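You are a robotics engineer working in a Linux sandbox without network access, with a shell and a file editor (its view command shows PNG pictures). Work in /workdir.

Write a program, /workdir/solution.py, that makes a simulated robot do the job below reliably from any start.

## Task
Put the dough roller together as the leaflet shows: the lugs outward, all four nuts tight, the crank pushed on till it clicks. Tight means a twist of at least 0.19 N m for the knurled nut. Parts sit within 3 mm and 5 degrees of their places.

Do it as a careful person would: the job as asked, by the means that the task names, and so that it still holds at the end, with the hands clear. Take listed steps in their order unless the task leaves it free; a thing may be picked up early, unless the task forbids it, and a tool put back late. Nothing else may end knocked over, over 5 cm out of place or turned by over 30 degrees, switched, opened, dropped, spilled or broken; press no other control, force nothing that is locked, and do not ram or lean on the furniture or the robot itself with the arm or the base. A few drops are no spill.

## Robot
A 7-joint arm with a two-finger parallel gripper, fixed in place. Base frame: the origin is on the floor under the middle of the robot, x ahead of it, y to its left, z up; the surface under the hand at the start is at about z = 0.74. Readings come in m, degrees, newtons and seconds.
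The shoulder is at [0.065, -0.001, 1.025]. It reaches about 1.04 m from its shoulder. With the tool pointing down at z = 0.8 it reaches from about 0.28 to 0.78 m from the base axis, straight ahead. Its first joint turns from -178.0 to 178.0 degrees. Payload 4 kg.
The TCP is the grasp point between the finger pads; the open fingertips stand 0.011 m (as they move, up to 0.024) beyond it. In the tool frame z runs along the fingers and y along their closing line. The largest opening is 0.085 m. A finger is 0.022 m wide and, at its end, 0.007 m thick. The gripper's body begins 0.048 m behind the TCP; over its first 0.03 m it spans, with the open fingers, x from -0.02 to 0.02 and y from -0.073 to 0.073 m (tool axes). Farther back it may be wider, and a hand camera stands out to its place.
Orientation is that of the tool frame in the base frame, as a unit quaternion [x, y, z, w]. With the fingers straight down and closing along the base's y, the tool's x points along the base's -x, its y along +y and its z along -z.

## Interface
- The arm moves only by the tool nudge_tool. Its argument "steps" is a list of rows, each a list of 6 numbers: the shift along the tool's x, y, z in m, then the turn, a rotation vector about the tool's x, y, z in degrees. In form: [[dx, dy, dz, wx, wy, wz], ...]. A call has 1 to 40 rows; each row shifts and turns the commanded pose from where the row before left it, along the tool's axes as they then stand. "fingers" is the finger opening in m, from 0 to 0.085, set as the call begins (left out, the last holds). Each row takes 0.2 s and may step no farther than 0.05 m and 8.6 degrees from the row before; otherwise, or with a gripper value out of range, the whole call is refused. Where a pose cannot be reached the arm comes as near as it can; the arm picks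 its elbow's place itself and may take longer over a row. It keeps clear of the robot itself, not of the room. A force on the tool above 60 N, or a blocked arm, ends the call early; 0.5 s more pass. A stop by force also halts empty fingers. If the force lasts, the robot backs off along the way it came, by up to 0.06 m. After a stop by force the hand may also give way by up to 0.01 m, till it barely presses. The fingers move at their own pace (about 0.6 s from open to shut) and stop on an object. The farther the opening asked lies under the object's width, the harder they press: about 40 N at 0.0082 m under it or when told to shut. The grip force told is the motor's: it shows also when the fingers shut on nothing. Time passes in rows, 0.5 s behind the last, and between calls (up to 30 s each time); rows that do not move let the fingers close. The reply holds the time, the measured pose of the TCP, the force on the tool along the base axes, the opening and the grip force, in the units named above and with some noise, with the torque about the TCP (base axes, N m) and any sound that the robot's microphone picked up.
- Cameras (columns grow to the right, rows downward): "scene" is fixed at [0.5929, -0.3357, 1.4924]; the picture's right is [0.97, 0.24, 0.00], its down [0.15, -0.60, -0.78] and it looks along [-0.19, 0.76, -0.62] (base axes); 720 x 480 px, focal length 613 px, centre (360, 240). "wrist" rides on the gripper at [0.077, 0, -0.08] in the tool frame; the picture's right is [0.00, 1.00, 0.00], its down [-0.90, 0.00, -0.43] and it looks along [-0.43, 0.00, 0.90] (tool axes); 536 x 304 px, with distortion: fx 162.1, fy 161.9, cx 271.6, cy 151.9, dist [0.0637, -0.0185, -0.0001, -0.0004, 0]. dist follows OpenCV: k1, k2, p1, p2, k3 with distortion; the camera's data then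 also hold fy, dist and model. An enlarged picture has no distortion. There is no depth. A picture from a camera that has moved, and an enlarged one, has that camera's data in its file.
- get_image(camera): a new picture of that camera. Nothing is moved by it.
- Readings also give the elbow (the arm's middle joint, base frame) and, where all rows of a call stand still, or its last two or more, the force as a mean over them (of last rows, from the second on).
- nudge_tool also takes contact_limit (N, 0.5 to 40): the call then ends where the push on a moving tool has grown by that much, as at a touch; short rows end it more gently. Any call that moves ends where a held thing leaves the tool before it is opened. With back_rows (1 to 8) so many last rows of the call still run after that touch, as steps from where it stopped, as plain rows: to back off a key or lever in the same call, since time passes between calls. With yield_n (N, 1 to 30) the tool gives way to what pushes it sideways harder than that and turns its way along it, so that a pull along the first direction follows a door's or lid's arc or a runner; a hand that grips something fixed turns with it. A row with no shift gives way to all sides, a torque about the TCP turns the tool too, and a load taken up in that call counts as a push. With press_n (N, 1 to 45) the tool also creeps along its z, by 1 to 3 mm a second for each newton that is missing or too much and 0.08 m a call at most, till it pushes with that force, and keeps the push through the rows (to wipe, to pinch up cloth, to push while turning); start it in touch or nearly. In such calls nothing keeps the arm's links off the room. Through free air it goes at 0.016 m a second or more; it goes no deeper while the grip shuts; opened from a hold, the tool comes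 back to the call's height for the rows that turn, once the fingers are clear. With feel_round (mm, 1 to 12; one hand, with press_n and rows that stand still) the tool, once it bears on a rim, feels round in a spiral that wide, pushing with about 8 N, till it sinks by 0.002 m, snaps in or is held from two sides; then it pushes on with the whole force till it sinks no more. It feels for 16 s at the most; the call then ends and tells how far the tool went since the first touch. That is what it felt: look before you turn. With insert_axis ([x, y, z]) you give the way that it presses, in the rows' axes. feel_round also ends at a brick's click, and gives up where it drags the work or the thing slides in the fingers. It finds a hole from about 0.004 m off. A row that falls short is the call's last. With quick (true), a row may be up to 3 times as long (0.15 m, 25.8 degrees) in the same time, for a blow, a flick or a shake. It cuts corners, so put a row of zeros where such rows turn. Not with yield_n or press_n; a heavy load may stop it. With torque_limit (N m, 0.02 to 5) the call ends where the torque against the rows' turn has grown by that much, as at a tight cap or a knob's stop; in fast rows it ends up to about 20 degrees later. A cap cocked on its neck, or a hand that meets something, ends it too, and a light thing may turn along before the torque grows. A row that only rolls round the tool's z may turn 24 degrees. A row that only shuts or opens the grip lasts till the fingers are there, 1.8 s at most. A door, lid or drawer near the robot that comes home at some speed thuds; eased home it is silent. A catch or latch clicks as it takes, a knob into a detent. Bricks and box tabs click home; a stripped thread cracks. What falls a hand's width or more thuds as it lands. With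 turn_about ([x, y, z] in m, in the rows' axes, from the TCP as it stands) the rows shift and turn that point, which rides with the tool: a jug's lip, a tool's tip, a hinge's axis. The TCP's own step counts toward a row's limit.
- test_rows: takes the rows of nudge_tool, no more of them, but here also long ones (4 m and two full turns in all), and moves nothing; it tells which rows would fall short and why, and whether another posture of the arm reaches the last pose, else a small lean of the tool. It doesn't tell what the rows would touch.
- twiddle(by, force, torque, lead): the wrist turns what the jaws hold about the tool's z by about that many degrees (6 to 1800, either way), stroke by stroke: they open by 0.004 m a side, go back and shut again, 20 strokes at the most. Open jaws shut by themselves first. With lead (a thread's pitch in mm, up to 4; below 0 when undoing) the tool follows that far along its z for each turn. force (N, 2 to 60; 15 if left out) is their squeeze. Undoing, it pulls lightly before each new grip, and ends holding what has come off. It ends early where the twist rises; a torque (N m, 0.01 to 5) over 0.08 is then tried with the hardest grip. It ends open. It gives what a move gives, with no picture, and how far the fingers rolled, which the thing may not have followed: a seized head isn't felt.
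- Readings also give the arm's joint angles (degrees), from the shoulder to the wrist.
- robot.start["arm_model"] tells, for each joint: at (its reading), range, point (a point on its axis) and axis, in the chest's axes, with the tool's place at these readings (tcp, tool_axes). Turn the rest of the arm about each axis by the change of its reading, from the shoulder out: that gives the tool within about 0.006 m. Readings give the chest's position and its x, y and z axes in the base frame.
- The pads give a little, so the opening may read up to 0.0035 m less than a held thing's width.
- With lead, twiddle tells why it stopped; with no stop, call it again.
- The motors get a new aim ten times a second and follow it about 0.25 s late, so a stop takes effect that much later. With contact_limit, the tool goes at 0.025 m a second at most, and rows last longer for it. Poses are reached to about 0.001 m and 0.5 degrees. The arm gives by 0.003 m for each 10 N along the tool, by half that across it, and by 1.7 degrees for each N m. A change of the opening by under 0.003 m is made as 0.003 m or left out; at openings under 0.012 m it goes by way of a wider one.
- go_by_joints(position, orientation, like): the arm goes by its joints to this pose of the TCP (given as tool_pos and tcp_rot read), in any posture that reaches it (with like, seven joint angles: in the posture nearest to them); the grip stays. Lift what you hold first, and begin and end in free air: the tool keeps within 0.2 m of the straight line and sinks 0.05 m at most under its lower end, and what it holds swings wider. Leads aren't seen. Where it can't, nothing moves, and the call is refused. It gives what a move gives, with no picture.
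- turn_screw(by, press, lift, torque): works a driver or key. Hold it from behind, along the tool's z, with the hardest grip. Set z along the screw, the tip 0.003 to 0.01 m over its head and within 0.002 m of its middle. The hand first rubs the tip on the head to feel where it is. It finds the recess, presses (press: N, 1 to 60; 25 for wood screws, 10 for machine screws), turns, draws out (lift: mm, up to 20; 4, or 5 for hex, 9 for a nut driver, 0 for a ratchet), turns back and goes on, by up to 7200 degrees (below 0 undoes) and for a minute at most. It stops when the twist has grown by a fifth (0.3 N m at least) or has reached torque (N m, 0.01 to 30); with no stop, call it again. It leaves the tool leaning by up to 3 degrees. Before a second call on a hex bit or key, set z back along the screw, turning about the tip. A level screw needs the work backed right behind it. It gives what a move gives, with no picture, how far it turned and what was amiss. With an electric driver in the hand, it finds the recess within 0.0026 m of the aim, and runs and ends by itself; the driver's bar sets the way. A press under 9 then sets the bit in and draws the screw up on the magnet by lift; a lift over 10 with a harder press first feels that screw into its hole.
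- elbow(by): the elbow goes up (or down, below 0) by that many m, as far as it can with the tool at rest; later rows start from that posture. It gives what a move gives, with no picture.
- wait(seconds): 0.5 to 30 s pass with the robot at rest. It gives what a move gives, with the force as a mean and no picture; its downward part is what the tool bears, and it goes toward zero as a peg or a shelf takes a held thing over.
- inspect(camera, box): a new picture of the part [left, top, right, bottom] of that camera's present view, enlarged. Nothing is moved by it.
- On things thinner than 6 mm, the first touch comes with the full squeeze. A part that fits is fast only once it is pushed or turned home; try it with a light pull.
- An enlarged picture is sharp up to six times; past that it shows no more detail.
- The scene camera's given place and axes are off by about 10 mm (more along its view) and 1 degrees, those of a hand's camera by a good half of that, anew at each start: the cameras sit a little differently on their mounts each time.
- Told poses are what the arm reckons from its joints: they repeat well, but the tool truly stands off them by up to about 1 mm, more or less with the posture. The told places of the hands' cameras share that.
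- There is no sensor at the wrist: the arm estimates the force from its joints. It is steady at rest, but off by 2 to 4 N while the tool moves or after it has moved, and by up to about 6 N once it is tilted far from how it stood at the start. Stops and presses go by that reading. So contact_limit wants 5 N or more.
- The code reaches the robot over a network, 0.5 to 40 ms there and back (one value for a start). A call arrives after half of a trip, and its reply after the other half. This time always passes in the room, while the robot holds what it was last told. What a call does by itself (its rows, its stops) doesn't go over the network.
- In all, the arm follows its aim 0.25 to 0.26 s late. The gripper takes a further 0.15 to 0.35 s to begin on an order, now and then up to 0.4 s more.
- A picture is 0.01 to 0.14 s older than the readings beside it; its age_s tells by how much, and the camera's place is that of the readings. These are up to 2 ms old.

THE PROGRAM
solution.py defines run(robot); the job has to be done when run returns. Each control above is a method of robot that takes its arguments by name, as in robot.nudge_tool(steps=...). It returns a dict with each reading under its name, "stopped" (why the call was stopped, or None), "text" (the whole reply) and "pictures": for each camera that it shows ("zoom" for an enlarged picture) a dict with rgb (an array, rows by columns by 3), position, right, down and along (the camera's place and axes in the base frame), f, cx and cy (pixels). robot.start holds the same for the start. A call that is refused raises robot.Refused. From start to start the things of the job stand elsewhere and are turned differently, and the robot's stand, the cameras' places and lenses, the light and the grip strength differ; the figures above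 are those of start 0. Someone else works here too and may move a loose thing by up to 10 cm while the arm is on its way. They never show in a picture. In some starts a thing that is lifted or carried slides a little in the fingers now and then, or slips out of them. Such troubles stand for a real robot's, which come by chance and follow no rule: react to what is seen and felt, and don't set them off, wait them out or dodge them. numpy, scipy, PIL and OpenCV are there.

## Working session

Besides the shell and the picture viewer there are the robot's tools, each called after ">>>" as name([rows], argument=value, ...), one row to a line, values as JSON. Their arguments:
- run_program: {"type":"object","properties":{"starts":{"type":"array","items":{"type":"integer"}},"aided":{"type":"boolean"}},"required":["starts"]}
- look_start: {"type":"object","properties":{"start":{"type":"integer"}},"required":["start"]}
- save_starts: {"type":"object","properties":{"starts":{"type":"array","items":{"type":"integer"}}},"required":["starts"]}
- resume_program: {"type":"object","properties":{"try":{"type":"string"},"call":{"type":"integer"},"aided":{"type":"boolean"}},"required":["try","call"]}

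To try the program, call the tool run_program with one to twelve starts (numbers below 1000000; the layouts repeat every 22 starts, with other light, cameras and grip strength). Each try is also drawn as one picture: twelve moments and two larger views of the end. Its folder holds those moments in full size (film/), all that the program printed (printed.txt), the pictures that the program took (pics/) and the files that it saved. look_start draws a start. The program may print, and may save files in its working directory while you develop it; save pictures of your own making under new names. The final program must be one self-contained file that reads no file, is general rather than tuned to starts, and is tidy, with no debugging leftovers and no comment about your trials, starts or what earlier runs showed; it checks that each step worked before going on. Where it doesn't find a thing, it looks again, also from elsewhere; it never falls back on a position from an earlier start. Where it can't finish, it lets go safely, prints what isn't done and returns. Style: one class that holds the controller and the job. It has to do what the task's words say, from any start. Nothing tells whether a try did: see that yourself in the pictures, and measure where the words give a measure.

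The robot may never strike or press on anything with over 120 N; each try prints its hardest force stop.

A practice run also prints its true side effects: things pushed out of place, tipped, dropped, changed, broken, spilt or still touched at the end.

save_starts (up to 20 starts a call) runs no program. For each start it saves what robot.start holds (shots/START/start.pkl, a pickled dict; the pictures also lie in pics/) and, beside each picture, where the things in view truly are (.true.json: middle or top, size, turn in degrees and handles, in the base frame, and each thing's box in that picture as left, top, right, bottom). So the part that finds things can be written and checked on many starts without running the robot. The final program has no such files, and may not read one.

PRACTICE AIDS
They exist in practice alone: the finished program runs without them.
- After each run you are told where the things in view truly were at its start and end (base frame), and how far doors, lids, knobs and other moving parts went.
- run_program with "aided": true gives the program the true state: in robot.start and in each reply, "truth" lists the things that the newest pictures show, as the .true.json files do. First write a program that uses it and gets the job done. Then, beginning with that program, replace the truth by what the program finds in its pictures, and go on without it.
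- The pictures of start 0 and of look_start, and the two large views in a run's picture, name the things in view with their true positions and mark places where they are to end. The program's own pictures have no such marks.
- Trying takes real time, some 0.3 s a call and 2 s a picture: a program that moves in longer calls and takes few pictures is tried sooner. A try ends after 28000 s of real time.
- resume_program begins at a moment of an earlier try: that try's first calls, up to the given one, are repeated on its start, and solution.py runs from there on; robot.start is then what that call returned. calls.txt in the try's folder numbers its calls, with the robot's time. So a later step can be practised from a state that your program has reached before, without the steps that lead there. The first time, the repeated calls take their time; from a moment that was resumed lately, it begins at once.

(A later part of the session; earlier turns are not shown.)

```bash
cd /workdir && ls && wc -l src/*.py dev/*.py && cat build.sh dev/log.sh
```

```text
__pycache__
build.sh
dev
pics
runs
shots
solution.py
src
start0
    18 src/a_head.py
   198 src/b_geom.py
   128 src/c_models.py
   306 src/d_vision.py
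   163 src/e_plan.py
   743 src/f_job.py
    68 dev/base.py
    23 dev/chkhand.py
    24 dev/colours.py
    31 dev/dist.py
    13 dev/e1.py
    39 dev/e2.py
    52 dev/e3.py
    31 dev/e4.py
    16 dev/exp_head.py
    36 dev/fitframe.py
    16 dev/fitframe2.py
    35 dev/fitframe3.py
    42 dev/fitrest.py
    30 dev/fitrest2.py
   122 dev/hooks.py
    19 dev/leaf.py
    63 dev/lib.py
    19 dev/mont.py
    15 dev/show.py
    27 dev/t_frame.py
    45 dev/t_plan.py
    12 dev/t_roll.py
  2334 total
#!/bin/bash
# ./build.sh            -> the final program;  ./build.sh dev [python statements] -> with tracing hooks
cd /workdir
cat src/*.py > solution.py
if [ "$1" = dev ]; then cat dev/hooks.py >> solution.py; printf 'VERBOSE=False\nOVERLAYS=1\n%s\n' "$2" >> solution.py; fi
python3 -m py_compile solution.py && wc -l solution.py
#!/bin/bash
# log.sh RUN : the trace without routine lines
grep -v -E '    \. .*\| $|-> None|scan changed False' /workdir/runs/$1*/printed.txt | cut -c1-${2:-210}
```

```bash
cd /workdir && cat src/f_job.py
```

```text
# ---------------------------------------------------------------- the job

STEPS = ("bush", "driving roller", "spacer", "idle roller", "pressure block", "bridge", "nut", "crank")
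PATCHES = (("pale", 2.5e-3, 2.5e-2, tuple(ROLLERS)), ("pale", 2e-4, 4e-3, ("spacer",)),
           ("green", 2.5e-4, 4e-3, ("bridge", "crank")), ("brass", 2e-4, 3e-3, ("bush",)),
           ("red", 2e-4, 3e-3, ("pressure block",)), ("black", 1.3e-4, 1.6e-3, ("nut",)))
STATIONS = ((-0.3, -0.03), (0.28, -0.03), (0.12, 0.22), (0.0, -0.17), (-0.14, 0.17), (0.36, 0.2), (-0.42, -0.16),
            (0.36, -0.17))
SLIDES = [(across, along, pitch) for across, along in ((0, 0), (0, 6), (-6, 2), (6, 2)) for pitch in (-14, 0, 14)]
CRUISE, AMPLE, SURE = 0.33, 6 * MM, 0.45
PITCH, THREAD = 1 * MM, 6.4 * MM


def thing(kind, pose):
    return Record(kind=kind, shape=shape_of(kind), pose=pose)


def place_for(pose, entry, cost=0.0, seat=None):
    """Where a part may be let go, the way in (backward from there), and the seat in which it then ends."""
    return Record(pose=pose, entry=entry, cost=cost, seat=seat)


class DoughRollerJob:
    """Controller and job. A step that goes wrong raises RuntimeError; the part is then tried anew."""

    def __init__(self, robot):
        self.robot = robot
        self.arm = measure_arm(robot.start)
        self.frame = self.held = self.put = None
        self.fixed, self.loose, self.ground, self.way = [], [], [], []
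        self.tumbled = set()
        self.read(robot.start)
        self.lens = robot.start["pictures"]["wrist"]
        self.camera = inverse(self.tool) @ make_view(self.lens).told
        self.mount = np.eye(4)
        self.table, self.table_colour = 0.74, None

    # ------------------------------------------------------------ moving

    def read(self, reply):
        """Takes in the readings of a call; tells why the call stopped early, if it did."""
        self.reply = reply
        self.tool = shift(*reply["tool_pos"])
        self.tool[:3, :3] = Rotation.from_quat(reply["tcp_rot"]).as_matrix()
        self.aim = self.tool
        if self.held and reply["opening"] / MM < self.held.grip.width - 6:
            kind, self.held = self.held.kind, None
            self.tumbled.add(kind)
            raise RuntimeError(f"the {kind} has left the fingers")
        return reply["stopped"]

    def follow(self, poses, step=0.03, **options):
        """Moves the tool through these poses; tells why it stopped early, if it did.

        Rows count from the commanded pose, which is not told: aim is a running guess at it.
        """
        path = [self.aim]
        for pose in poses:
            path += between(path[-1], pose, step)
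        moves = [inverse(a) @ b for a, b in zip(path, path[1:])]
        rows = [[*map(float, move[:3, 3]), *map(float, np.degrees(rotation_vector(move)))] for move in moves]
        for first in range(0, len(rows), 40):
            stop = self.read(self.robot.nudge_tool(steps=rows[first:first + 40], **options))
            if stop:
                return stop
        distance, angle = gap(path[-1], self.tool)
        if distance < 0.003 and angle < 1.5:
            self.aim = blend(path[-1], self.tool, 0.45)
        return None

    def move(self, poses, step=0.03, **options):
        """Moves through free air, and checks that the tool got there."""
        stop = self.follow(poses, step, **options)
        distance, angle = gap(self.tool, poses[-1])
        if distance > (0.003 if stop else 0.01) or angle > 4:
            raise RuntimeError(f"the hand did not get where it was to go ({stop})")

    def set_fingers(self, opening):
        aim = self.aim
        self.read(self.robot.nudge_tool(steps=[[0.0] * 6], fingers=float(min(opening, 85) * MM)))
        self.aim = aim

    def leave(self):
        """Goes up the rest of the way that the hand is on."""
        if len(self.way) > 1:
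            ahead = 1 + int(np.argmin([min(gap(pose, self.tool)[0] for pose in between(a, b, 0.003))
                                       for a, b in zip(self.way, self.way[1:])]))
            if ahead == 1 and gap(self.tool, self.way[1])[0] > 0.004:
                self.move([self.way[1]], 0.01)
            if len(self.way) > 2:
                self.move(self.way[max(ahead, 2):])
        self.way = []

    def back_out(self):
        """Gets the hand into free air after a mishap: by the way it came, or else straight up."""
        for _ in range(2):
            try:
                return self.leave()
            except (RuntimeError, self.robot.Refused) as trouble:
                print(f"backing out: {trouble}")
        self.way = []
        self.follow([shift(z=max(0.0, self.table + CRUISE - self.tool[2, 3])) @ self.tool], contact_limit=15)

    def fly(self, way):
        """Goes to the top of a way."""
        self.leave()
        top, joints = way[-1], posture(self.arm, way[-1])
        if np.abs(joints - self.reply["joint angles"]).max() < 5:
            return
        try:
            stop = self.read(self.robot.go_by_joints(
                position=top[:3, 3].tolist(), orientation=Rotation.from_matrix(top[:3, :3]).as_quat().tolist(),
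                like=joints.tolist()))
        except self.robot.Refused:
            poses = [tool_at(self.arm, angles) for angles in np.linspace(self.reply["joint angles"], joints, 16)[1:-1]]
            floor = min(self.tool[2, 3], top[2, 3])
            stop = self.follow([shift(z=max(0, floor - pose[2, 3])) @ pose for pose in poses] + [top])
        if stop or gap(self.tool, top)[0] > 0.03:
            raise RuntimeError(f"the arm did not get across ({stop})")

    def descend(self, way, until=1):
        """Goes down a way, to its last stretch."""
        self.way = way
        if len(way) > until:
            self.move(way[until:][::-1])

    def go_before(self, way):
        """Goes to the beginning of a way's last stretch, from anywhere."""
        if gap(self.tool, way[1])[0] > 0.02:
            self.fly(way)
            self.descend(way)
        else:
            self.way = way
            self.move([way[1]], 0.004)

    def settle(self, pose, back):
        """Comes to a pose again and again from a little way back, till the joints' friction is made up for."""
        for _ in range(5):
            self.move([shift(*back * 0.006) @ pose, pose], 0.002)
            miss = self.tool[:3, 3] - pose[:3, 3]
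            if np.linalg.norm(np.cross(miss, back)) < 0.35 * MM and gap(self.tool, pose)[1] < 0.35:
                break

    # ------------------------------------------------------------ planning

    def obstacles(self, but=None):
        return [(item.shape, item.pose) for item in self.fixed + self.loose if item is not but]

    def plan_way(self, tool, choices, opening, but=None, load=None, beside=None):
        """The roomiest way up from a tool pose that begins with one of these choices of legs.

        load rides on the tool and must be clear after the first leg; beside stays where it is.
        """
        hand, obstacles = hand_shape(round(opening)), self.obstacles(but)
        best = None
        for legs in choices:
            poses = way_up(self.arm, tool, legs, self.table + CRUISE)
            if poses is None or lowest(hand, tool) < self.table + MM:
                continue
            if beside and room_along(self.arm, poses[:3], [(hand, np.eye(4))], [beside], MM) < min(
                    0.4 * MM, clearance(hand, tool, [beside]) - 0.2 * MM):
                continue
            room = room_along(self.arm, poses, [(hand, np.eye(4))], obstacles, AMPLE)
            if room < MM or (best and room <= best.room):
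                continue
            if load and room_along(self.arm, poses[1:], [load], obstacles, 2 * MM) < MM:
                continue
            best = Record(poses=poses, room=room, cost=1.2 * ((AMPLE - room) / MM) ** 2)
            if room >= AMPLE:
                break
        return best

    def plan_call(self, part, grip, place, slack, entry=None):
        """The ways of the empty and of the loaded hand to a part that lies, or is to lie, at place."""
        tool = place @ grip.pose
        back = -tool[:3, 2]
        taken = part is self.held
        if not taken and clearance(hand_shape(round(grip.width + 2)), tool, [(part.shape, place)], MM) < 0.3 * MM:
            return None
        lifts = [[0.04 * UP], [0.012 * UP, 0.12 * back]] if entry is None else [[entry]]
        loaded = self.plan_way(tool, lifts, grip.width, part, load=(part.shape, inverse(grip.pose)))
        empty = loaded and self.plan_way(tool, [[0.055 * back], [0.055 * UP], [0.055 * back, 0.08 * back]],
                                         grip.width + slack, part, beside=(part.shape, place))
        return empty and Record(place=place, grip=grip, tool=tool, loaded=loaded.poses, empty=empty.poses,
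                                cost=max(loaded.cost, empty.cost) + strain(self.arm, tool))

    def plan_put(self, part, grip, goal, bound=np.inf):
        """The best way to bring a part in this grip to one of the goal's places."""
        best = None
        costs = [strain(self.arm, place.pose @ grip.pose) + place.cost for place in goal]
        for rank, k in enumerate(np.argsort(costs)):
            if costs[k] >= bound - 1 or rank > (5 if best else 12):
                break
            call = self.plan_call(part, grip, goal[k].pose, 6, goal[k].entry)
            if call and call.cost + goal[k].cost < bound:
                best, call.goal = call, goal[k]
                bound = best.cost = call.cost + goal[k].cost
        return best

    def plan_carry(self, part, goal, bound=np.inf):
        """The best grip for taking a lying part to the goal."""
        best = None
        final = goal[0].seat is not None
        grips = [grip for grip in grips_for(part.kind, part.pose, self.table) if grip.fits or not final]
        near = [grip.cost + 8 * grip.skew * final + strain(self.arm, part.pose @ grip.pose) for grip in grips]
        far = [min(strain(self.arm, place.pose @ grip.pose) + place.cost for place in goal)
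               if cost < np.inf else np.inf for grip, cost in zip(grips, near)]
        patience = 400
        for k in np.argsort(np.add(near, far)):
            patience -= 1
            if near[k] + far[k] >= bound or patience < 0:
                break
            pick = self.plan_call(part, grips[k], part.pose, 12)
            if pick:
                cost = near[k] + pick.cost - strain(self.arm, pick.tool)
                put = self.plan_put(part, grips[k], goal, bound - cost)
                if put:
                    best = Record(part=part, grip=grips[k], pick=pick, goal=goal, final=final, cost=cost + put.cost)
                    bound, patience = best.cost - 3, 30
        return best

    def seat_goal(self, kind, pose, entry):
        """The places in which a part counts as seated; if need be, a block slides the last bit by itself."""
        entry = self.frame.pose[:3, :3] @ np.array(entry) * MM
        seats = [self.frame.pose @ pose @ twin for twin in twins(kind)]
        return [place_for(shift(z=short) @ seat, entry - short * UP, 35 + short / MM if short else 0, seat)
                for seat in seats for short in ((0, 0.007, 0.014) if kind in ("bush", "spacer") else (0,))]

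    def free_spots(self, part):
        """Roomy places on the table, among those where things have been seen standing."""
        hull = ConvexHull(np.array(self.ground)).equations
        grid = np.array([(x, y, 0) for x in np.arange(-0.5, 0.5, 0.025) for y in np.arange(-0.3, 0.3, 0.025)])
        spots = carry(self.frame.pose, grid)
        spots = spots[(spots[:, :2] @ hull[:, :2].T + hull[:, 2]).max(1) < 0.01 - 0.5 * part.shape.radius]
        room = np.min([np.linalg.norm(spots[:, None, :2] - carry(pose, shape.probes[::3])[None, :, :2], axis=2).min(1)
                       - (0.04 if shape.high[2] > 0.1 else 0) for shape, pose in self.obstacles(part)], axis=0)
        room -= part.shape.radius
        costs = 60 * abs(np.linalg.norm(spots[:, :2] - self.arm.shoulder[:2], axis=1) - 0.5) + 400 * np.maximum(0, 0.05 - room)
        chosen = []
        for k in np.argsort(costs):
            if room[k] > 0 and all(np.linalg.norm(spots[k] - other) > 0.07 for other, _ in chosen):
                chosen.append((spots[k], costs[k]))
        return chosen[:5]

    def regrip_goals(self, part, seat):
        """Where to set a part down for a new grip: upright, so that it can go on to its seat; or turned halfway."""
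        upright, *others = rests(part.kind)
        stands = [(shift(*spot) @ turn("z", yaw), cost) for spot, cost in self.free_spots(part)
                  for yaw in range(0, 360, 20)]
        lying = shift(z=self.table) @ upright
        options = [grip for grip in grips_for(part.kind, lying, self.table) if grip.fits]
        hopes = [grip.cost + 8 * grip.skew + min(strain(self.arm, place.pose @ grip.pose) + place.cost for place in seat)
                 for grip in options]
        finals = []
        for k in np.argsort(hopes):
            if hopes[k] >= min([cost + 8 for _, cost in finals], default=np.inf) or len(finals) > 30:
                break
            put = self.plan_put(part, options[k], seat)
            if put:
                finals.append((options[k], options[k].cost + 8 * options[k].skew + put.cost))
        places, obstacles = [], self.obstacles(part)
        for stand, cost in stands:
            for total, k in sorted((strain(self.arm, stand @ upright @ grip.pose) + final, k)
                                   for k, (grip, final) in enumerate(finals))[:4]:
                grip = finals[k][0]
                if total < np.inf and clearance(hand_shape(round(grip.width + 12)), stand @ upright @ grip.pose,
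                                                obstacles) > AMPLE:
                    places.append(place_for(stand @ upright, 0.025 * UP, cost + total))
                    break
        halfway = [place_for(stand @ rest, 0.025 * UP, cost + 200) for stand, cost in stands for rest in others
                   if part.pose[2, 2] + 0.3 < rest[2, 2] < 0.5]
        return [goal for goal in (places, halfway) if goal]

    def choose(self, kind, seat):
        """The best part of a kind and its grip: straight to the seat if that goes well, else to a new grip."""
        parts = [part for part in self.loose if part.kind == kind]
        best = None
        for part in parts:
            best = self.plan_carry(part, seat, best.cost if best else np.inf) or best
        if best is None or best.cost > 40:
            for part in parts:
                for goal in self.regrip_goals(part, seat):
                    plan = self.plan_carry(part, goal, best.cost - 10 if best else np.inf)
                    if plan:
                        best = plan
                        break
        return best

    # ------------------------------------------------------------ looking

    def picture(self, points=None):
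        """A picture of the hand camera; given points, the part that shows them, enlarged."""
< truncated lines 295-435 >
...              self.add(part)
        return [id(part) for part in before] != [id(part) for part in self.loose]

    def add(self, part):
        middle = carry(part.pose, part.shape.middle)
        if any(item.kind == part.kind and gap(item.pose, part.pose)[0] < 0.003 for item in self.loose):
            return
        self.loose = [item for item in self.loose
                      if np.linalg.norm(carry(item.pose, item.shape.middle) - middle) > 0.025] + [part]
        self.ground.append(middle[:2])
        if part.kind in ROLLERS and part.pose[2, 3] > self.table + 0.03:
            self.note_cradle(part)

    def missing(self, kinds):
        """The kinds of which not all parts have been found."""
        known = [item.kind for item in self.fixed + self.loose]
        return [kind for kind in kinds if known.count(kind) < len(seats_for(kind))]

    def search(self, done, spins=(0,)):
        """Looks over the table from one station after another, till done() holds."""
        for spin, station in product(spins, STATIONS):
            if done():
                return
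            if self.go_and_face(carry(self.frame.pose, (*station, 0)), 0.42, spin=spin):
                self.scan()

    def sight_lying(self, part):
        """Measures a lying part from close by; tells whether it is still there."""
        middle = carry(part.pose, part.shape.middle)
        view = self.picture(carry(part.pose, part.shape.vertices) * 1.4 - 0.4 * middle)
        view.blockers = [view.hand] + self.obstacles(part)
        pose, mark = fit_lying(part.shape, part.pose, [view], np.array([4, 3, 2, 1, 0.6]) * MM)
        poses = [shift(*middle) @ turn("z", yaw) @ shift(*-middle) @ part.pose for yaw in range(-12, 13, 4)]
        other, other_mark = locate(part.shape, view, poses, 0.02, 0.0008, tries=1)
        part.pose = other if other_mark > mark + 0.03 else pose
        return max(mark, other_mark) > 0.35

    def sight_held(self, also=np.zeros((0, 3))):
        """Measures how the held part sits in the fingers, where it may have slid; gives the picture."""
        part = self.held
        corners = carry(self.tool @ inverse(part.grip.pose), part.shape.vertices)
        view = self.picture(np.vstack([corners * 1.3 - 0.3 * corners.mean(0), also]))
        pivot = shift(z=(5 + finger_rise(part.grip.width)) * MM)

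        def place(x, view):
            return view.tool @ pivot @ twist(x) @ inverse(pivot) @ inverse(part.grip.pose), view.pose

        near, wide = np.array([[0.001, 0.0001, 0.001, 0.0005, 0.02, 0.0005], [0.005, 0.0001, 0.005, 0.0005, 0.15, 0.0005]])
        x, share, _ = fit_edges(part.shape, [view], place, near, np.array([2, 1.5, 1, 0.5, 0.4]) * MM)
        for across, along, pitch in SLIDES:
            other, other_share, _ = fit_edges(part.shape, [view], place, wide, np.array([4, 2.5, 1.5, 0.8, 0.4]) * MM,
                                              [across * MM, 0, along * MM, 0, np.radians(pitch), 0], most=200)
            if other_share > share + 0.04:
                x, share = other, other_share
        part.grip.pose = inverse(place(x, view)[0]) @ view.tool
        view.blockers.append((part.shape, place(np.zeros(6), view)[0]))
        if share < 0.25:
            raise RuntimeError(f"the {part.kind} cannot be made out in the fingers")
        return view

    def sight_frame(self, view):
        """The frame's pose as this picture has it."""
        def place(x, view):
            return self.frame.pose @ twist(x), view.pose

        view.blockers = [entry for entry in view.blockers if entry[0] is not self.frame.shape]
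        x, _, _ = fit_edges(self.frame.shape, [view], place, [0.0007] * 3 + [0.001] * 3, np.array([2, 1, 0.6, 0.4]) * MM)
        return place(x, view)[0]

    def sight_put(self, put):
        """Corrects the tool's pose at the seat by a picture of both the held part and the frame."""
        part = self.held
        mouth = carry(self.tool @ inverse(part.grip.pose), part.shape.middle) - 0.01 * unit(put.goal.entry)
        view = self.sight_held(self.around(mouth, 0.035))
        put.tool = self.sight_frame(view) @ inverse(self.frame.pose) @ put.place @ part.grip.pose

    def sight_seated(self, kind, put):
        """The part that is in this seat or on its way in, if there is one."""
        shape, seat, back = shape_of(kind), put.goal.seat, unit(put.goal.entry)
        poses = [seat @ twin for twin in twins(kind)] if kind == "crank" else [seat]
        corners = np.vstack([carry(pose, shape.vertices) for pose in poses])
        view = self.picture(np.vstack([corners, self.around(corners.mean(0) + 0.005 * back, 0.045)]))
        seen = self.sight_frame(view) @ inverse(self.frame.pose)
        view.blockers = [view.hand] + [(other, seen @ pose) for other, pose in self.obstacles()]
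        pose = max(poses, key=lambda pose: colour_match(shape, seen @ pose, view))
        spread = [0.002 if kind in ROLLERS else 0.0003, 0.0003, 0.0003, 0.1 if kind == "crank" else 0.005, 0.005, 0.005, 0.002]
        best, least = None, 0.3
        for short in np.arange(0, np.linalg.norm(put.goal.entry), 0.004):
            def place(x, view, short=short):
                return seen @ shift(*back * (short + x[6])) @ pose @ twist(x[:6]), view.pose

            x, share, count = fit_edges(shape, [view], place, spread, np.array([2.5, 1.5, 1, 0.5]) * MM, most=200)
            mark = np.sqrt(share * colour_match(shape, place(x, view)[0], view)) * count / (count + 10)
            if mark > least:
                best, least = thing(kind, inverse(seen) @ place(x, view)[0]), mark + 0.05
        return best

    # ------------------------------------------------------------ handling

    def grasp(self, part, grip, way):
        """Goes the last stretch down to a part and shuts the fingers on it."""
        tool = part.pose @ grip.pose
        self.way = [tool, tool @ inverse(way[0]) @ way[1]] + way[2:]
        self.move([self.way[1]])
        self.move([tool], 0.005, contact_limit=8)
        self.set_fingers(0)
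        if abs(self.reply["opening"] / MM - grip.width + 1) > 3:
            self.set_fingers(grip.width + 12)
            raise RuntimeError(f"the fingers did not close on the {part.kind} as they should")
        miss = inverse(tool) @ self.tool
        sits = twist(np.r_[miss[:3, 3], rotation_vector(miss)] * (1, 0, 1, 0, 1, 0))
        part.grip, self.held = Record(pose=grip.pose @ sits, width=grip.width), part

    def pick(self, plan):
        """Takes up a part as planned; tells whether it was still there to be taken."""
        part, grip, way = plan.part, plan.grip, plan.pick.empty
        self.fly(way)
        if self.reply["opening"] < 0.08:
            self.set_fingers(85)
        if self.scan():
            return False
        self.set_fingers(grip.width + 12)
        self.descend(way)
        there = self.sight_lying(part)
        distance, angle = gap(part.pose, plan.pick.place)
        if there and (distance > 0.005 or angle > 5 and part.kind != "nut"):
            return False
        self.loose = [item for item in self.loose if item is not part]
        if there:
            if part.kind == "nut":
                part.pose[:3, :3] = plan.pick.place[:3, :3]
            self.grasp(part, grip, way)
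            self.way = [self.tool, part.pose @ inverse(plan.pick.place) @ plan.pick.loaded[1]] + plan.pick.loaded[2:]
            self.leave()
        return there

    def release(self, put):
        """Opens the fingers a little and draws them off the part."""
        part, self.held = self.held, None
        self.way = [pose @ inverse(put.empty[0]) @ self.tool for pose in put.empty]
        self.set_fingers(part.grip.width + 6)
        self.move([self.way[1]], 0.01)

    def set_down(self, goal):
        part = self.held
        put = self.plan_put(part, part.grip, goal)
        if put is None:
            raise RuntimeError(f"there is no way to set the {part.kind} down")
        self.fly(put.loaded)
        self.descend(put.loaded)
        self.follow([shift(z=-0.004) @ put.tool], 0.003, contact_limit=6)
        part.pose = put.place
        self.loose.append(part)
        if put.place[2, 2] < 0.9:
            self.tumbled.add(part.kind)
        self.release(put)

    def take(self, kind, seat):
        """Ends with a part of this kind in the hand, in a grip that suits the seat."""
        for _ in range(12):
            if not any(part.kind == kind for part in self.loose):
                self.leave()
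                self.set_fingers(85)
                self.scan()
                self.search(lambda: any(part.kind == kind for part in self.loose), (0, 80))
            plan = self.choose(kind, seat)
            if plan is None:
                raise LookupError(f"no {kind} was found that can be taken")
            if self.pick(plan):
                if plan.final:
                    return
                self.sight_held()
                self.set_down(plan.goal)
        raise RuntimeError(f"the {kind} could not be taken")

    def line_up(self, seat):
        """Brings the held part before the mouth of its seat; tells whether its grip allows that."""
        part = self.held
        self.sight_held()
        for _ in range(4):
            put = self.plan_put(part, part.grip, seat)
            if put is None:
                return False
            self.put, seat, entry, planned = put, [put.goal], put.goal.entry, put.tool
            self.go_before(put.loaded)
            self.sight_put(put)
            distance, angle = gap(put.tool, planned)
            if distance < 0.0025 and angle < 2:
                self.way = put.loaded = [put.tool, shift(*entry) @ put.tool] + put.loaded[2:]
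                self.settle(put.loaded[1], unit(entry))
                return True
        raise RuntimeError(f"the {part.kind} does not keep still in the fingers")

    def short_of(self, put):
        return (self.tool[:3, 3] - put.tool[:3, 3]) @ unit(put.goal.entry)

    def slide_in(self, put, rest=0.0):
        """Moves the part along its way in till it bears, with no more than rest left; feels round if it catches."""
        back = unit(put.goal.entry)
        end = shift(*back * (rest - 0.003)) @ put.tool
        outward = put.place[:3, 0] * (self.held.kind in BLOCKS) * 0.8 * MM
        for attempt in range(4):
            if attempt == 1:
                self.follow([shift(*back * (self.short_of(put) + 0.002) + outward) @ put.tool], 0.002)
                end = shift(*outward) @ end
            elif attempt == 2:
                self.read(self.robot.nudge_tool(steps=[[0.0] * 6] * 3, press_n=8, feel_round=3,
                                                insert_axis=(-back @ self.tool[:3, :3]).tolist()))
                end = shift(*back * (rest - 0.003 - self.short_of(put))) @ self.tool
            if self.short_of(put) > rest - 0.001:
                self.follow([end], 0.004, contact_limit=6)
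            if self.short_of(put) < rest + 0.0015:
                return
        raise RuntimeError(f"the {self.held.kind} did not go in")

    def bed_roller(self, put):
        """Lays the roller into its bearings, midway between them, so that the next blocks pass its ends."""
        self.slide_in(put)
        self.sight_put(put)
        axis = self.frame.pose[:3, 0]
        for _ in range(8):
            off = (self.tool[:3, 3] - put.tool[:3, 3]) @ axis
            if abs(off) < 0.3 * MM:
                break
            self.follow([shift(*axis * ((put.tool[:3, 3] - self.aim[:3, 3]) @ axis - 0.3 * off)) @ self.aim], 0.002)

    def twiddle(self, degrees, torque):
        """Turns the nut on; tells whether its twist rose to this torque."""
        stop = self.read(self.robot.twiddle(by=degrees, force=15, torque=torque, lead=PITCH / MM))
        if stop and "torque asked" not in stop:
            raise RuntimeError(f"the nut could not be turned ({stop})")
        return bool(stop)

    def screw_down(self, put):
        """Sets the nut on its thread and turns it till it twice resists with well over the twist called tight."""
        if self.short_of(put) > THREAD + 0.0015:
            self.slide_in(put, THREAD)
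        part, self.held = self.held, None
        stops = 0
        for _ in range(7):
            if self.twiddle(1080, 0.3):
                stops += 1 + self.twiddle(90, 0.45)
            if stops >= 2:
                self.held = part
                return
            if self.short_of(put) < -0.003:
                break
        raise RuntimeError("the nut did not get tight")

    def press_on(self, put):
        raise NotImplementedError

    def check_seat(self, kind, driven):
        """Looks whether a part sits in the seat last aimed at; takes hold of one that is only on its way in."""
        put = self.put
        self.set_fingers(put.grip.width + 6)
        if gap(self.tool, put.empty[1])[0] > 0.02:
            self.go_before(put.empty)
        part = self.sight_seated(kind, put)
        if part is None:
            self.put = None
            return False
        back = unit(put.goal.entry)
        short = (part.pose[:3, 3] - put.goal.seat[:3, 3]) @ back
        if driven and short < 0.002:
            self.fixed.append(part)
            return True
        part.pose = shift(*back * short) @ put.goal.seat
        self.grasp(part, put.grip, put.empty)
        self.way = put.loaded
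        return False

    def fit(self, kind, pose, entry):
        """Puts one part into its seat, and sees that it is there."""
        insert = {"nut": self.screw_down, "crank": self.press_on, "driving roller": self.bed_roller,
                  "idle roller": self.bed_roller}.get(kind, self.slide_in)
        self.put, driven = None, False
        for attempt in range(10):
            seat = self.seat_goal(kind, pose @ turn("x", 11.25 * attempt * (kind == "idle roller")), entry)
            try:
                at_seat = self.put and not self.held
                if at_seat and self.check_seat(kind, driven or insert == self.slide_in):
                    return
                driven = False
                if not self.held:
                    at_seat = False
                    self.take(kind, seat)
                if at_seat or self.line_up(seat):
                    insert(self.put)
                    driven = True
                    self.release(self.put)
                else:
                    self.set_down(self.regrip_goals(self.held, seat)[0])
            except (RuntimeError, self.robot.Refused) as trouble:
                print(f"{kind}: {trouble}")
                self.back_out()
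        raise LookupError(f"no way was found to fit the {kind}")

    def run(self):
        self.find_frame()
        self.search(lambda: not self.missing(STEPS))
        for kind in STEPS:
            for pose, entry in seats_for(kind):
                self.fit(kind, pose, entry)
        self.leave()


def run(robot):
    DoughRollerJob(robot).run()
```

```bash
cd /workdir && sed -n 290,440p src/f_job.py
```

```text
    # ------------------------------------------------------------ looking

    def picture(self, points=None):
        """A picture of the hand camera; given points, the part that shows them, enlarged."""
        if points is None:
            picture = self.robot.get_image(camera="wrist")["pictures"]["wrist"]
        else:
            seen = carry(inverse(self.tool @ self.camera @ self.mount), points)
            rays = np.clip(seen[:, :2] / np.maximum(seen[:, 2:], 0.02), -1.7, 1.7)
            square = (rays ** 2).sum(1, keepdims=True)
            k1, k2 = self.lens["dist"][:2]
            size = np.array(self.lens["rgb"].shape[1::-1], float)
            pixels = np.clip(rays * (1 + k1 * square + k2 * square ** 2) * self.lens["f"]
                             + (self.lens["cx"], self.lens["cy"]), 0, size)
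            half = size / 2 * np.clip((np.ptp(pixels, axis=0) / size).max(), 1 / 5.9, 0.98)
            middle = np.clip((pixels.min(0) + pixels.max(0)) / 2, half, size - half)
            picture = self.robot.inspect(camera="wrist", box=np.r_[middle - half, middle + half].tolist())["pictures"]["zoom"]
        view = paint(make_view(picture), self.table_colour)
        view.pose, view.tool = view.told @ self.mount, view.told @ inverse(self.camera)
        view.hand = (hand_shape(round(self.held.grip.width if self.held else self.reply["opening"] / MM), False), view.tool)
        view.blockers = [view.hand] + self.obstacles()
        if points is None:
            self.table_colour = view.table
        return view

    def around(self, point, radius):
        return point + radius * np.vstack([np.eye(3), -np.eye(3)])

    def go_and_face(self, point, distance, slopes=(0, 15, 30, 45), bearing=180, spin=0):
        """Points the camera at a point. Bearing (where the camera stands) and spin (where the picture's
        top is) count from the direction away from the robot. Tells whether there was a way."""
        outward = heading(point - self.arm.shoulder)
        for slope in slopes:
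            along = -(turn("z", outward + bearing) @ turn("y", slope))[:3, 2]
            right = unit(np.cross(along, turn("z", outward + spin)[:3, 0]))
            camera = shift(*point - distance * along)
            camera[:3, :3] = np.column_stack([right, np.cross(along, right), along])
            tool = camera @ inverse(self.camera)
            way = strain(self.arm, tool) < 30 and self.plan_way(tool, [[]], 85)
            if way and tool[2, 3] > self.table + 0.24:
                self.fly(way.poses)
                self.descend(way.poses, 0)
                return True
        return False

    def spot_frame(self, view):
        """The frame's rough pose in a picture, or None."""
        best = (None, 0.3)
        for middle, area in blobs(view, "green", self.table + 0.06, whole=False)[:3]:
            if area > 3e-3:
                poses = [shift(*middle[:2], self.table) @ turn("z", yaw) for yaw in range(0, 360, 5)]
                best = max(best, locate(shape_of("frame"), view, poses, 0.13, 0.004), key=lambda fit: fit[1])
        return best[0]

    def find_frame(self):
        """Finds the frame and the leaflet: in the scene picture, else by looking round with the hand camera."""
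        view = paint(make_view(self.robot.get_image(camera="scene")["pictures"]["scene"]))
        rough = self.spot_frame(view)
        for azimuth in (0, 45, -45, 90, -90):
            if rough is None and self.go_and_face(carry(turn("z", azimuth), (0.55, 0, self.table)), 0.48):
                view = self.picture()
                rough = self.spot_frame(view)
        if rough is None:
            raise RuntimeError("the frame was not found")
        view.blockers.append((shape_of("frame"), rough))
        poses = [rough @ shift(x, 0.21) @ turn("z", yaw) for x in (-0.3, 0, 0.3) for yaw in range(-24, 25, 3)]
        leaflet, mark = locate(shape_of("leaflet"), view, poses, 0.16, 0.005)
        self.calibrate(rough)
        if mark > 0.2:
            self.fixed.append(thing("leaflet", self.frame.pose @ inverse(rough) @ leaflet))

    def calibrate(self, rough):
        """Measures the frame's pose, and how the hand camera sits on its mount, from several sides."""
        shape = shape_of("frame")
        self.go_and_face(carry(rough, shape.middle), 0.36)
        pose = self.spot_frame(self.picture())
        if pose is None:
            raise RuntimeError("the hand camera did not find the frame")
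        self.frame = thing("frame", pose)
        self.fixed.append(self.frame)
        views = []
        for distance, slopes, bearing, spin in ((0.36, (0, 15), 180, 0), (0.36, (35, 25, 15), 110, -30),
                                                (0.3, (5, 15, 25), 200, -100), (0.36, (35, 25, 15), 250, 30),
                                                (0.3, (5, 15, 25), 160, 100), (0.28, (10, 0), 0, 0)):
            if self.go_and_face(carry(pose, shape.middle), distance, slopes, bearing, spin):
                views.append(self.picture(carry(pose, shape.middle + (shape.vertices - shape.middle) * 1.15)))
                views[-1].blockers = [views[-1].hand]

        def place(x, view):
            return pose @ twist(x[:6]), view.told @ twist(x[6:])

        spread = [0.01, 0.01, 0.002, 0.001, 0.001, 0.05] + [0.006] * 3 + [0.012] * 3
        x, share, _ = fit_edges(shape, views, place, spread, np.array([14, 10, 7, 5, 3, 2, 1, 1]) * MM)
        if share < 0.45:
            raise RuntimeError("the frame could not be measured")
        self.frame.pose, self.mount = pose @ twist(x[:6]), twist(x[6:])
        self.table = self.frame.pose[2, 3]
        self.ground = list(carry(self.frame.pose, shape.vertices)[:, :2])

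    def identify(self, kinds, middle, radius):
        """Looks closely for a part of one of these kinds near a point."""
        size = max(shape_of(kind).radius for kind in kinds)
        view = self.picture(self.around(middle, radius + size))
        found = []
        for kind in kinds:
            shape, lying = shape_of(kind), rests(kind)
            if kind in ROLLERS:
                lying = [shift(z=CRADLE_AXIS * MM)] + lying
            for k, rest in enumerate(lying):
                if k and kind not in self.tumbled:
                    break
                yaws = [0] if kind == "nut" and abs(rest[2, 2]) > 0.9 else np.arange(0, 360, 4 if size > 0.1 else 9)
                poses = [shift(*middle[:2], self.table) @ turn("z", yaw) @ rest for yaw in yaws]
                pose, mark = locate(shape, view, poses, radius, 0.0015 if size > 0.1 else 0.0008)
                if mark > SURE and (kind not in ROLLERS or kind == roller_kind(pose, view)):
                    found.append((evidence(shape, pose, view, mark), thing(kind, pose)))
        return max(found, key=lambda entry: entry[0])[1] if found else None

    def note_cradle(self, roller):
        """Finds the cradle under a roller."""
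        shape = shape_of("cradle")
        view = self.picture(self.around(roller.pose[:3, 3], 0.17))
        poses = [shift(z=-CRADLE_AXIS * MM) @ roller.pose @ shift(0, side * CRADLE_LANE * MM) for side in (-1, 1)]
        pose, _ = max((fit_lying(shape, pose, [view], np.array([3, 2, 1]) * MM) for pose in poses), key=lambda fit: fit[1])
        self.fixed = [item for item in self.fixed if item.kind != "cradle"] + [thing("cradle", pose)]

    def scan(self):
        """Brings the list of loose parts up to date with a wide picture; tells whether it changed."""
        view = self.picture()
        before = list(self.loose)
        self.loose = [part for part in before if not is_missing(part.shape, part.pose, view)]
        tried = []
        for colour, least, most, kinds in PATCHES:
            while True:
                view.blockers = [view.hand] + self.obstacles()
                spots = [middle for middle, area in blobs(view, colour, self.table + 0.015)
                         if least < area < most and np.linalg.norm(middle - self.frame.pose[:3, 3]) < 0.7
                         and np.linalg.norm(middle - view.pose[:3, 3]) < 0.62
                         and not any(key == kinds and np.linalg.norm(middle - spot) < 0.02 for key, spot in tried)]
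                if not spots:
                    break
                tried.append((kinds, spots[0]))
                part = self.identify(kinds, spots[0], 0.06 if kinds[0] in ROLLERS or "crank" in kinds else 0.025)
                if part:
                    self.add(part)
        return [id(part) for part in before] != [id(part) for part in self.loose]

    def add(self, part):
        middle = carry(part.pose, part.shape.middle)
        if any(item.kind == part.kind and gap(item.pose, part.pose)[0] < 0.003 for item in self.loose):
```

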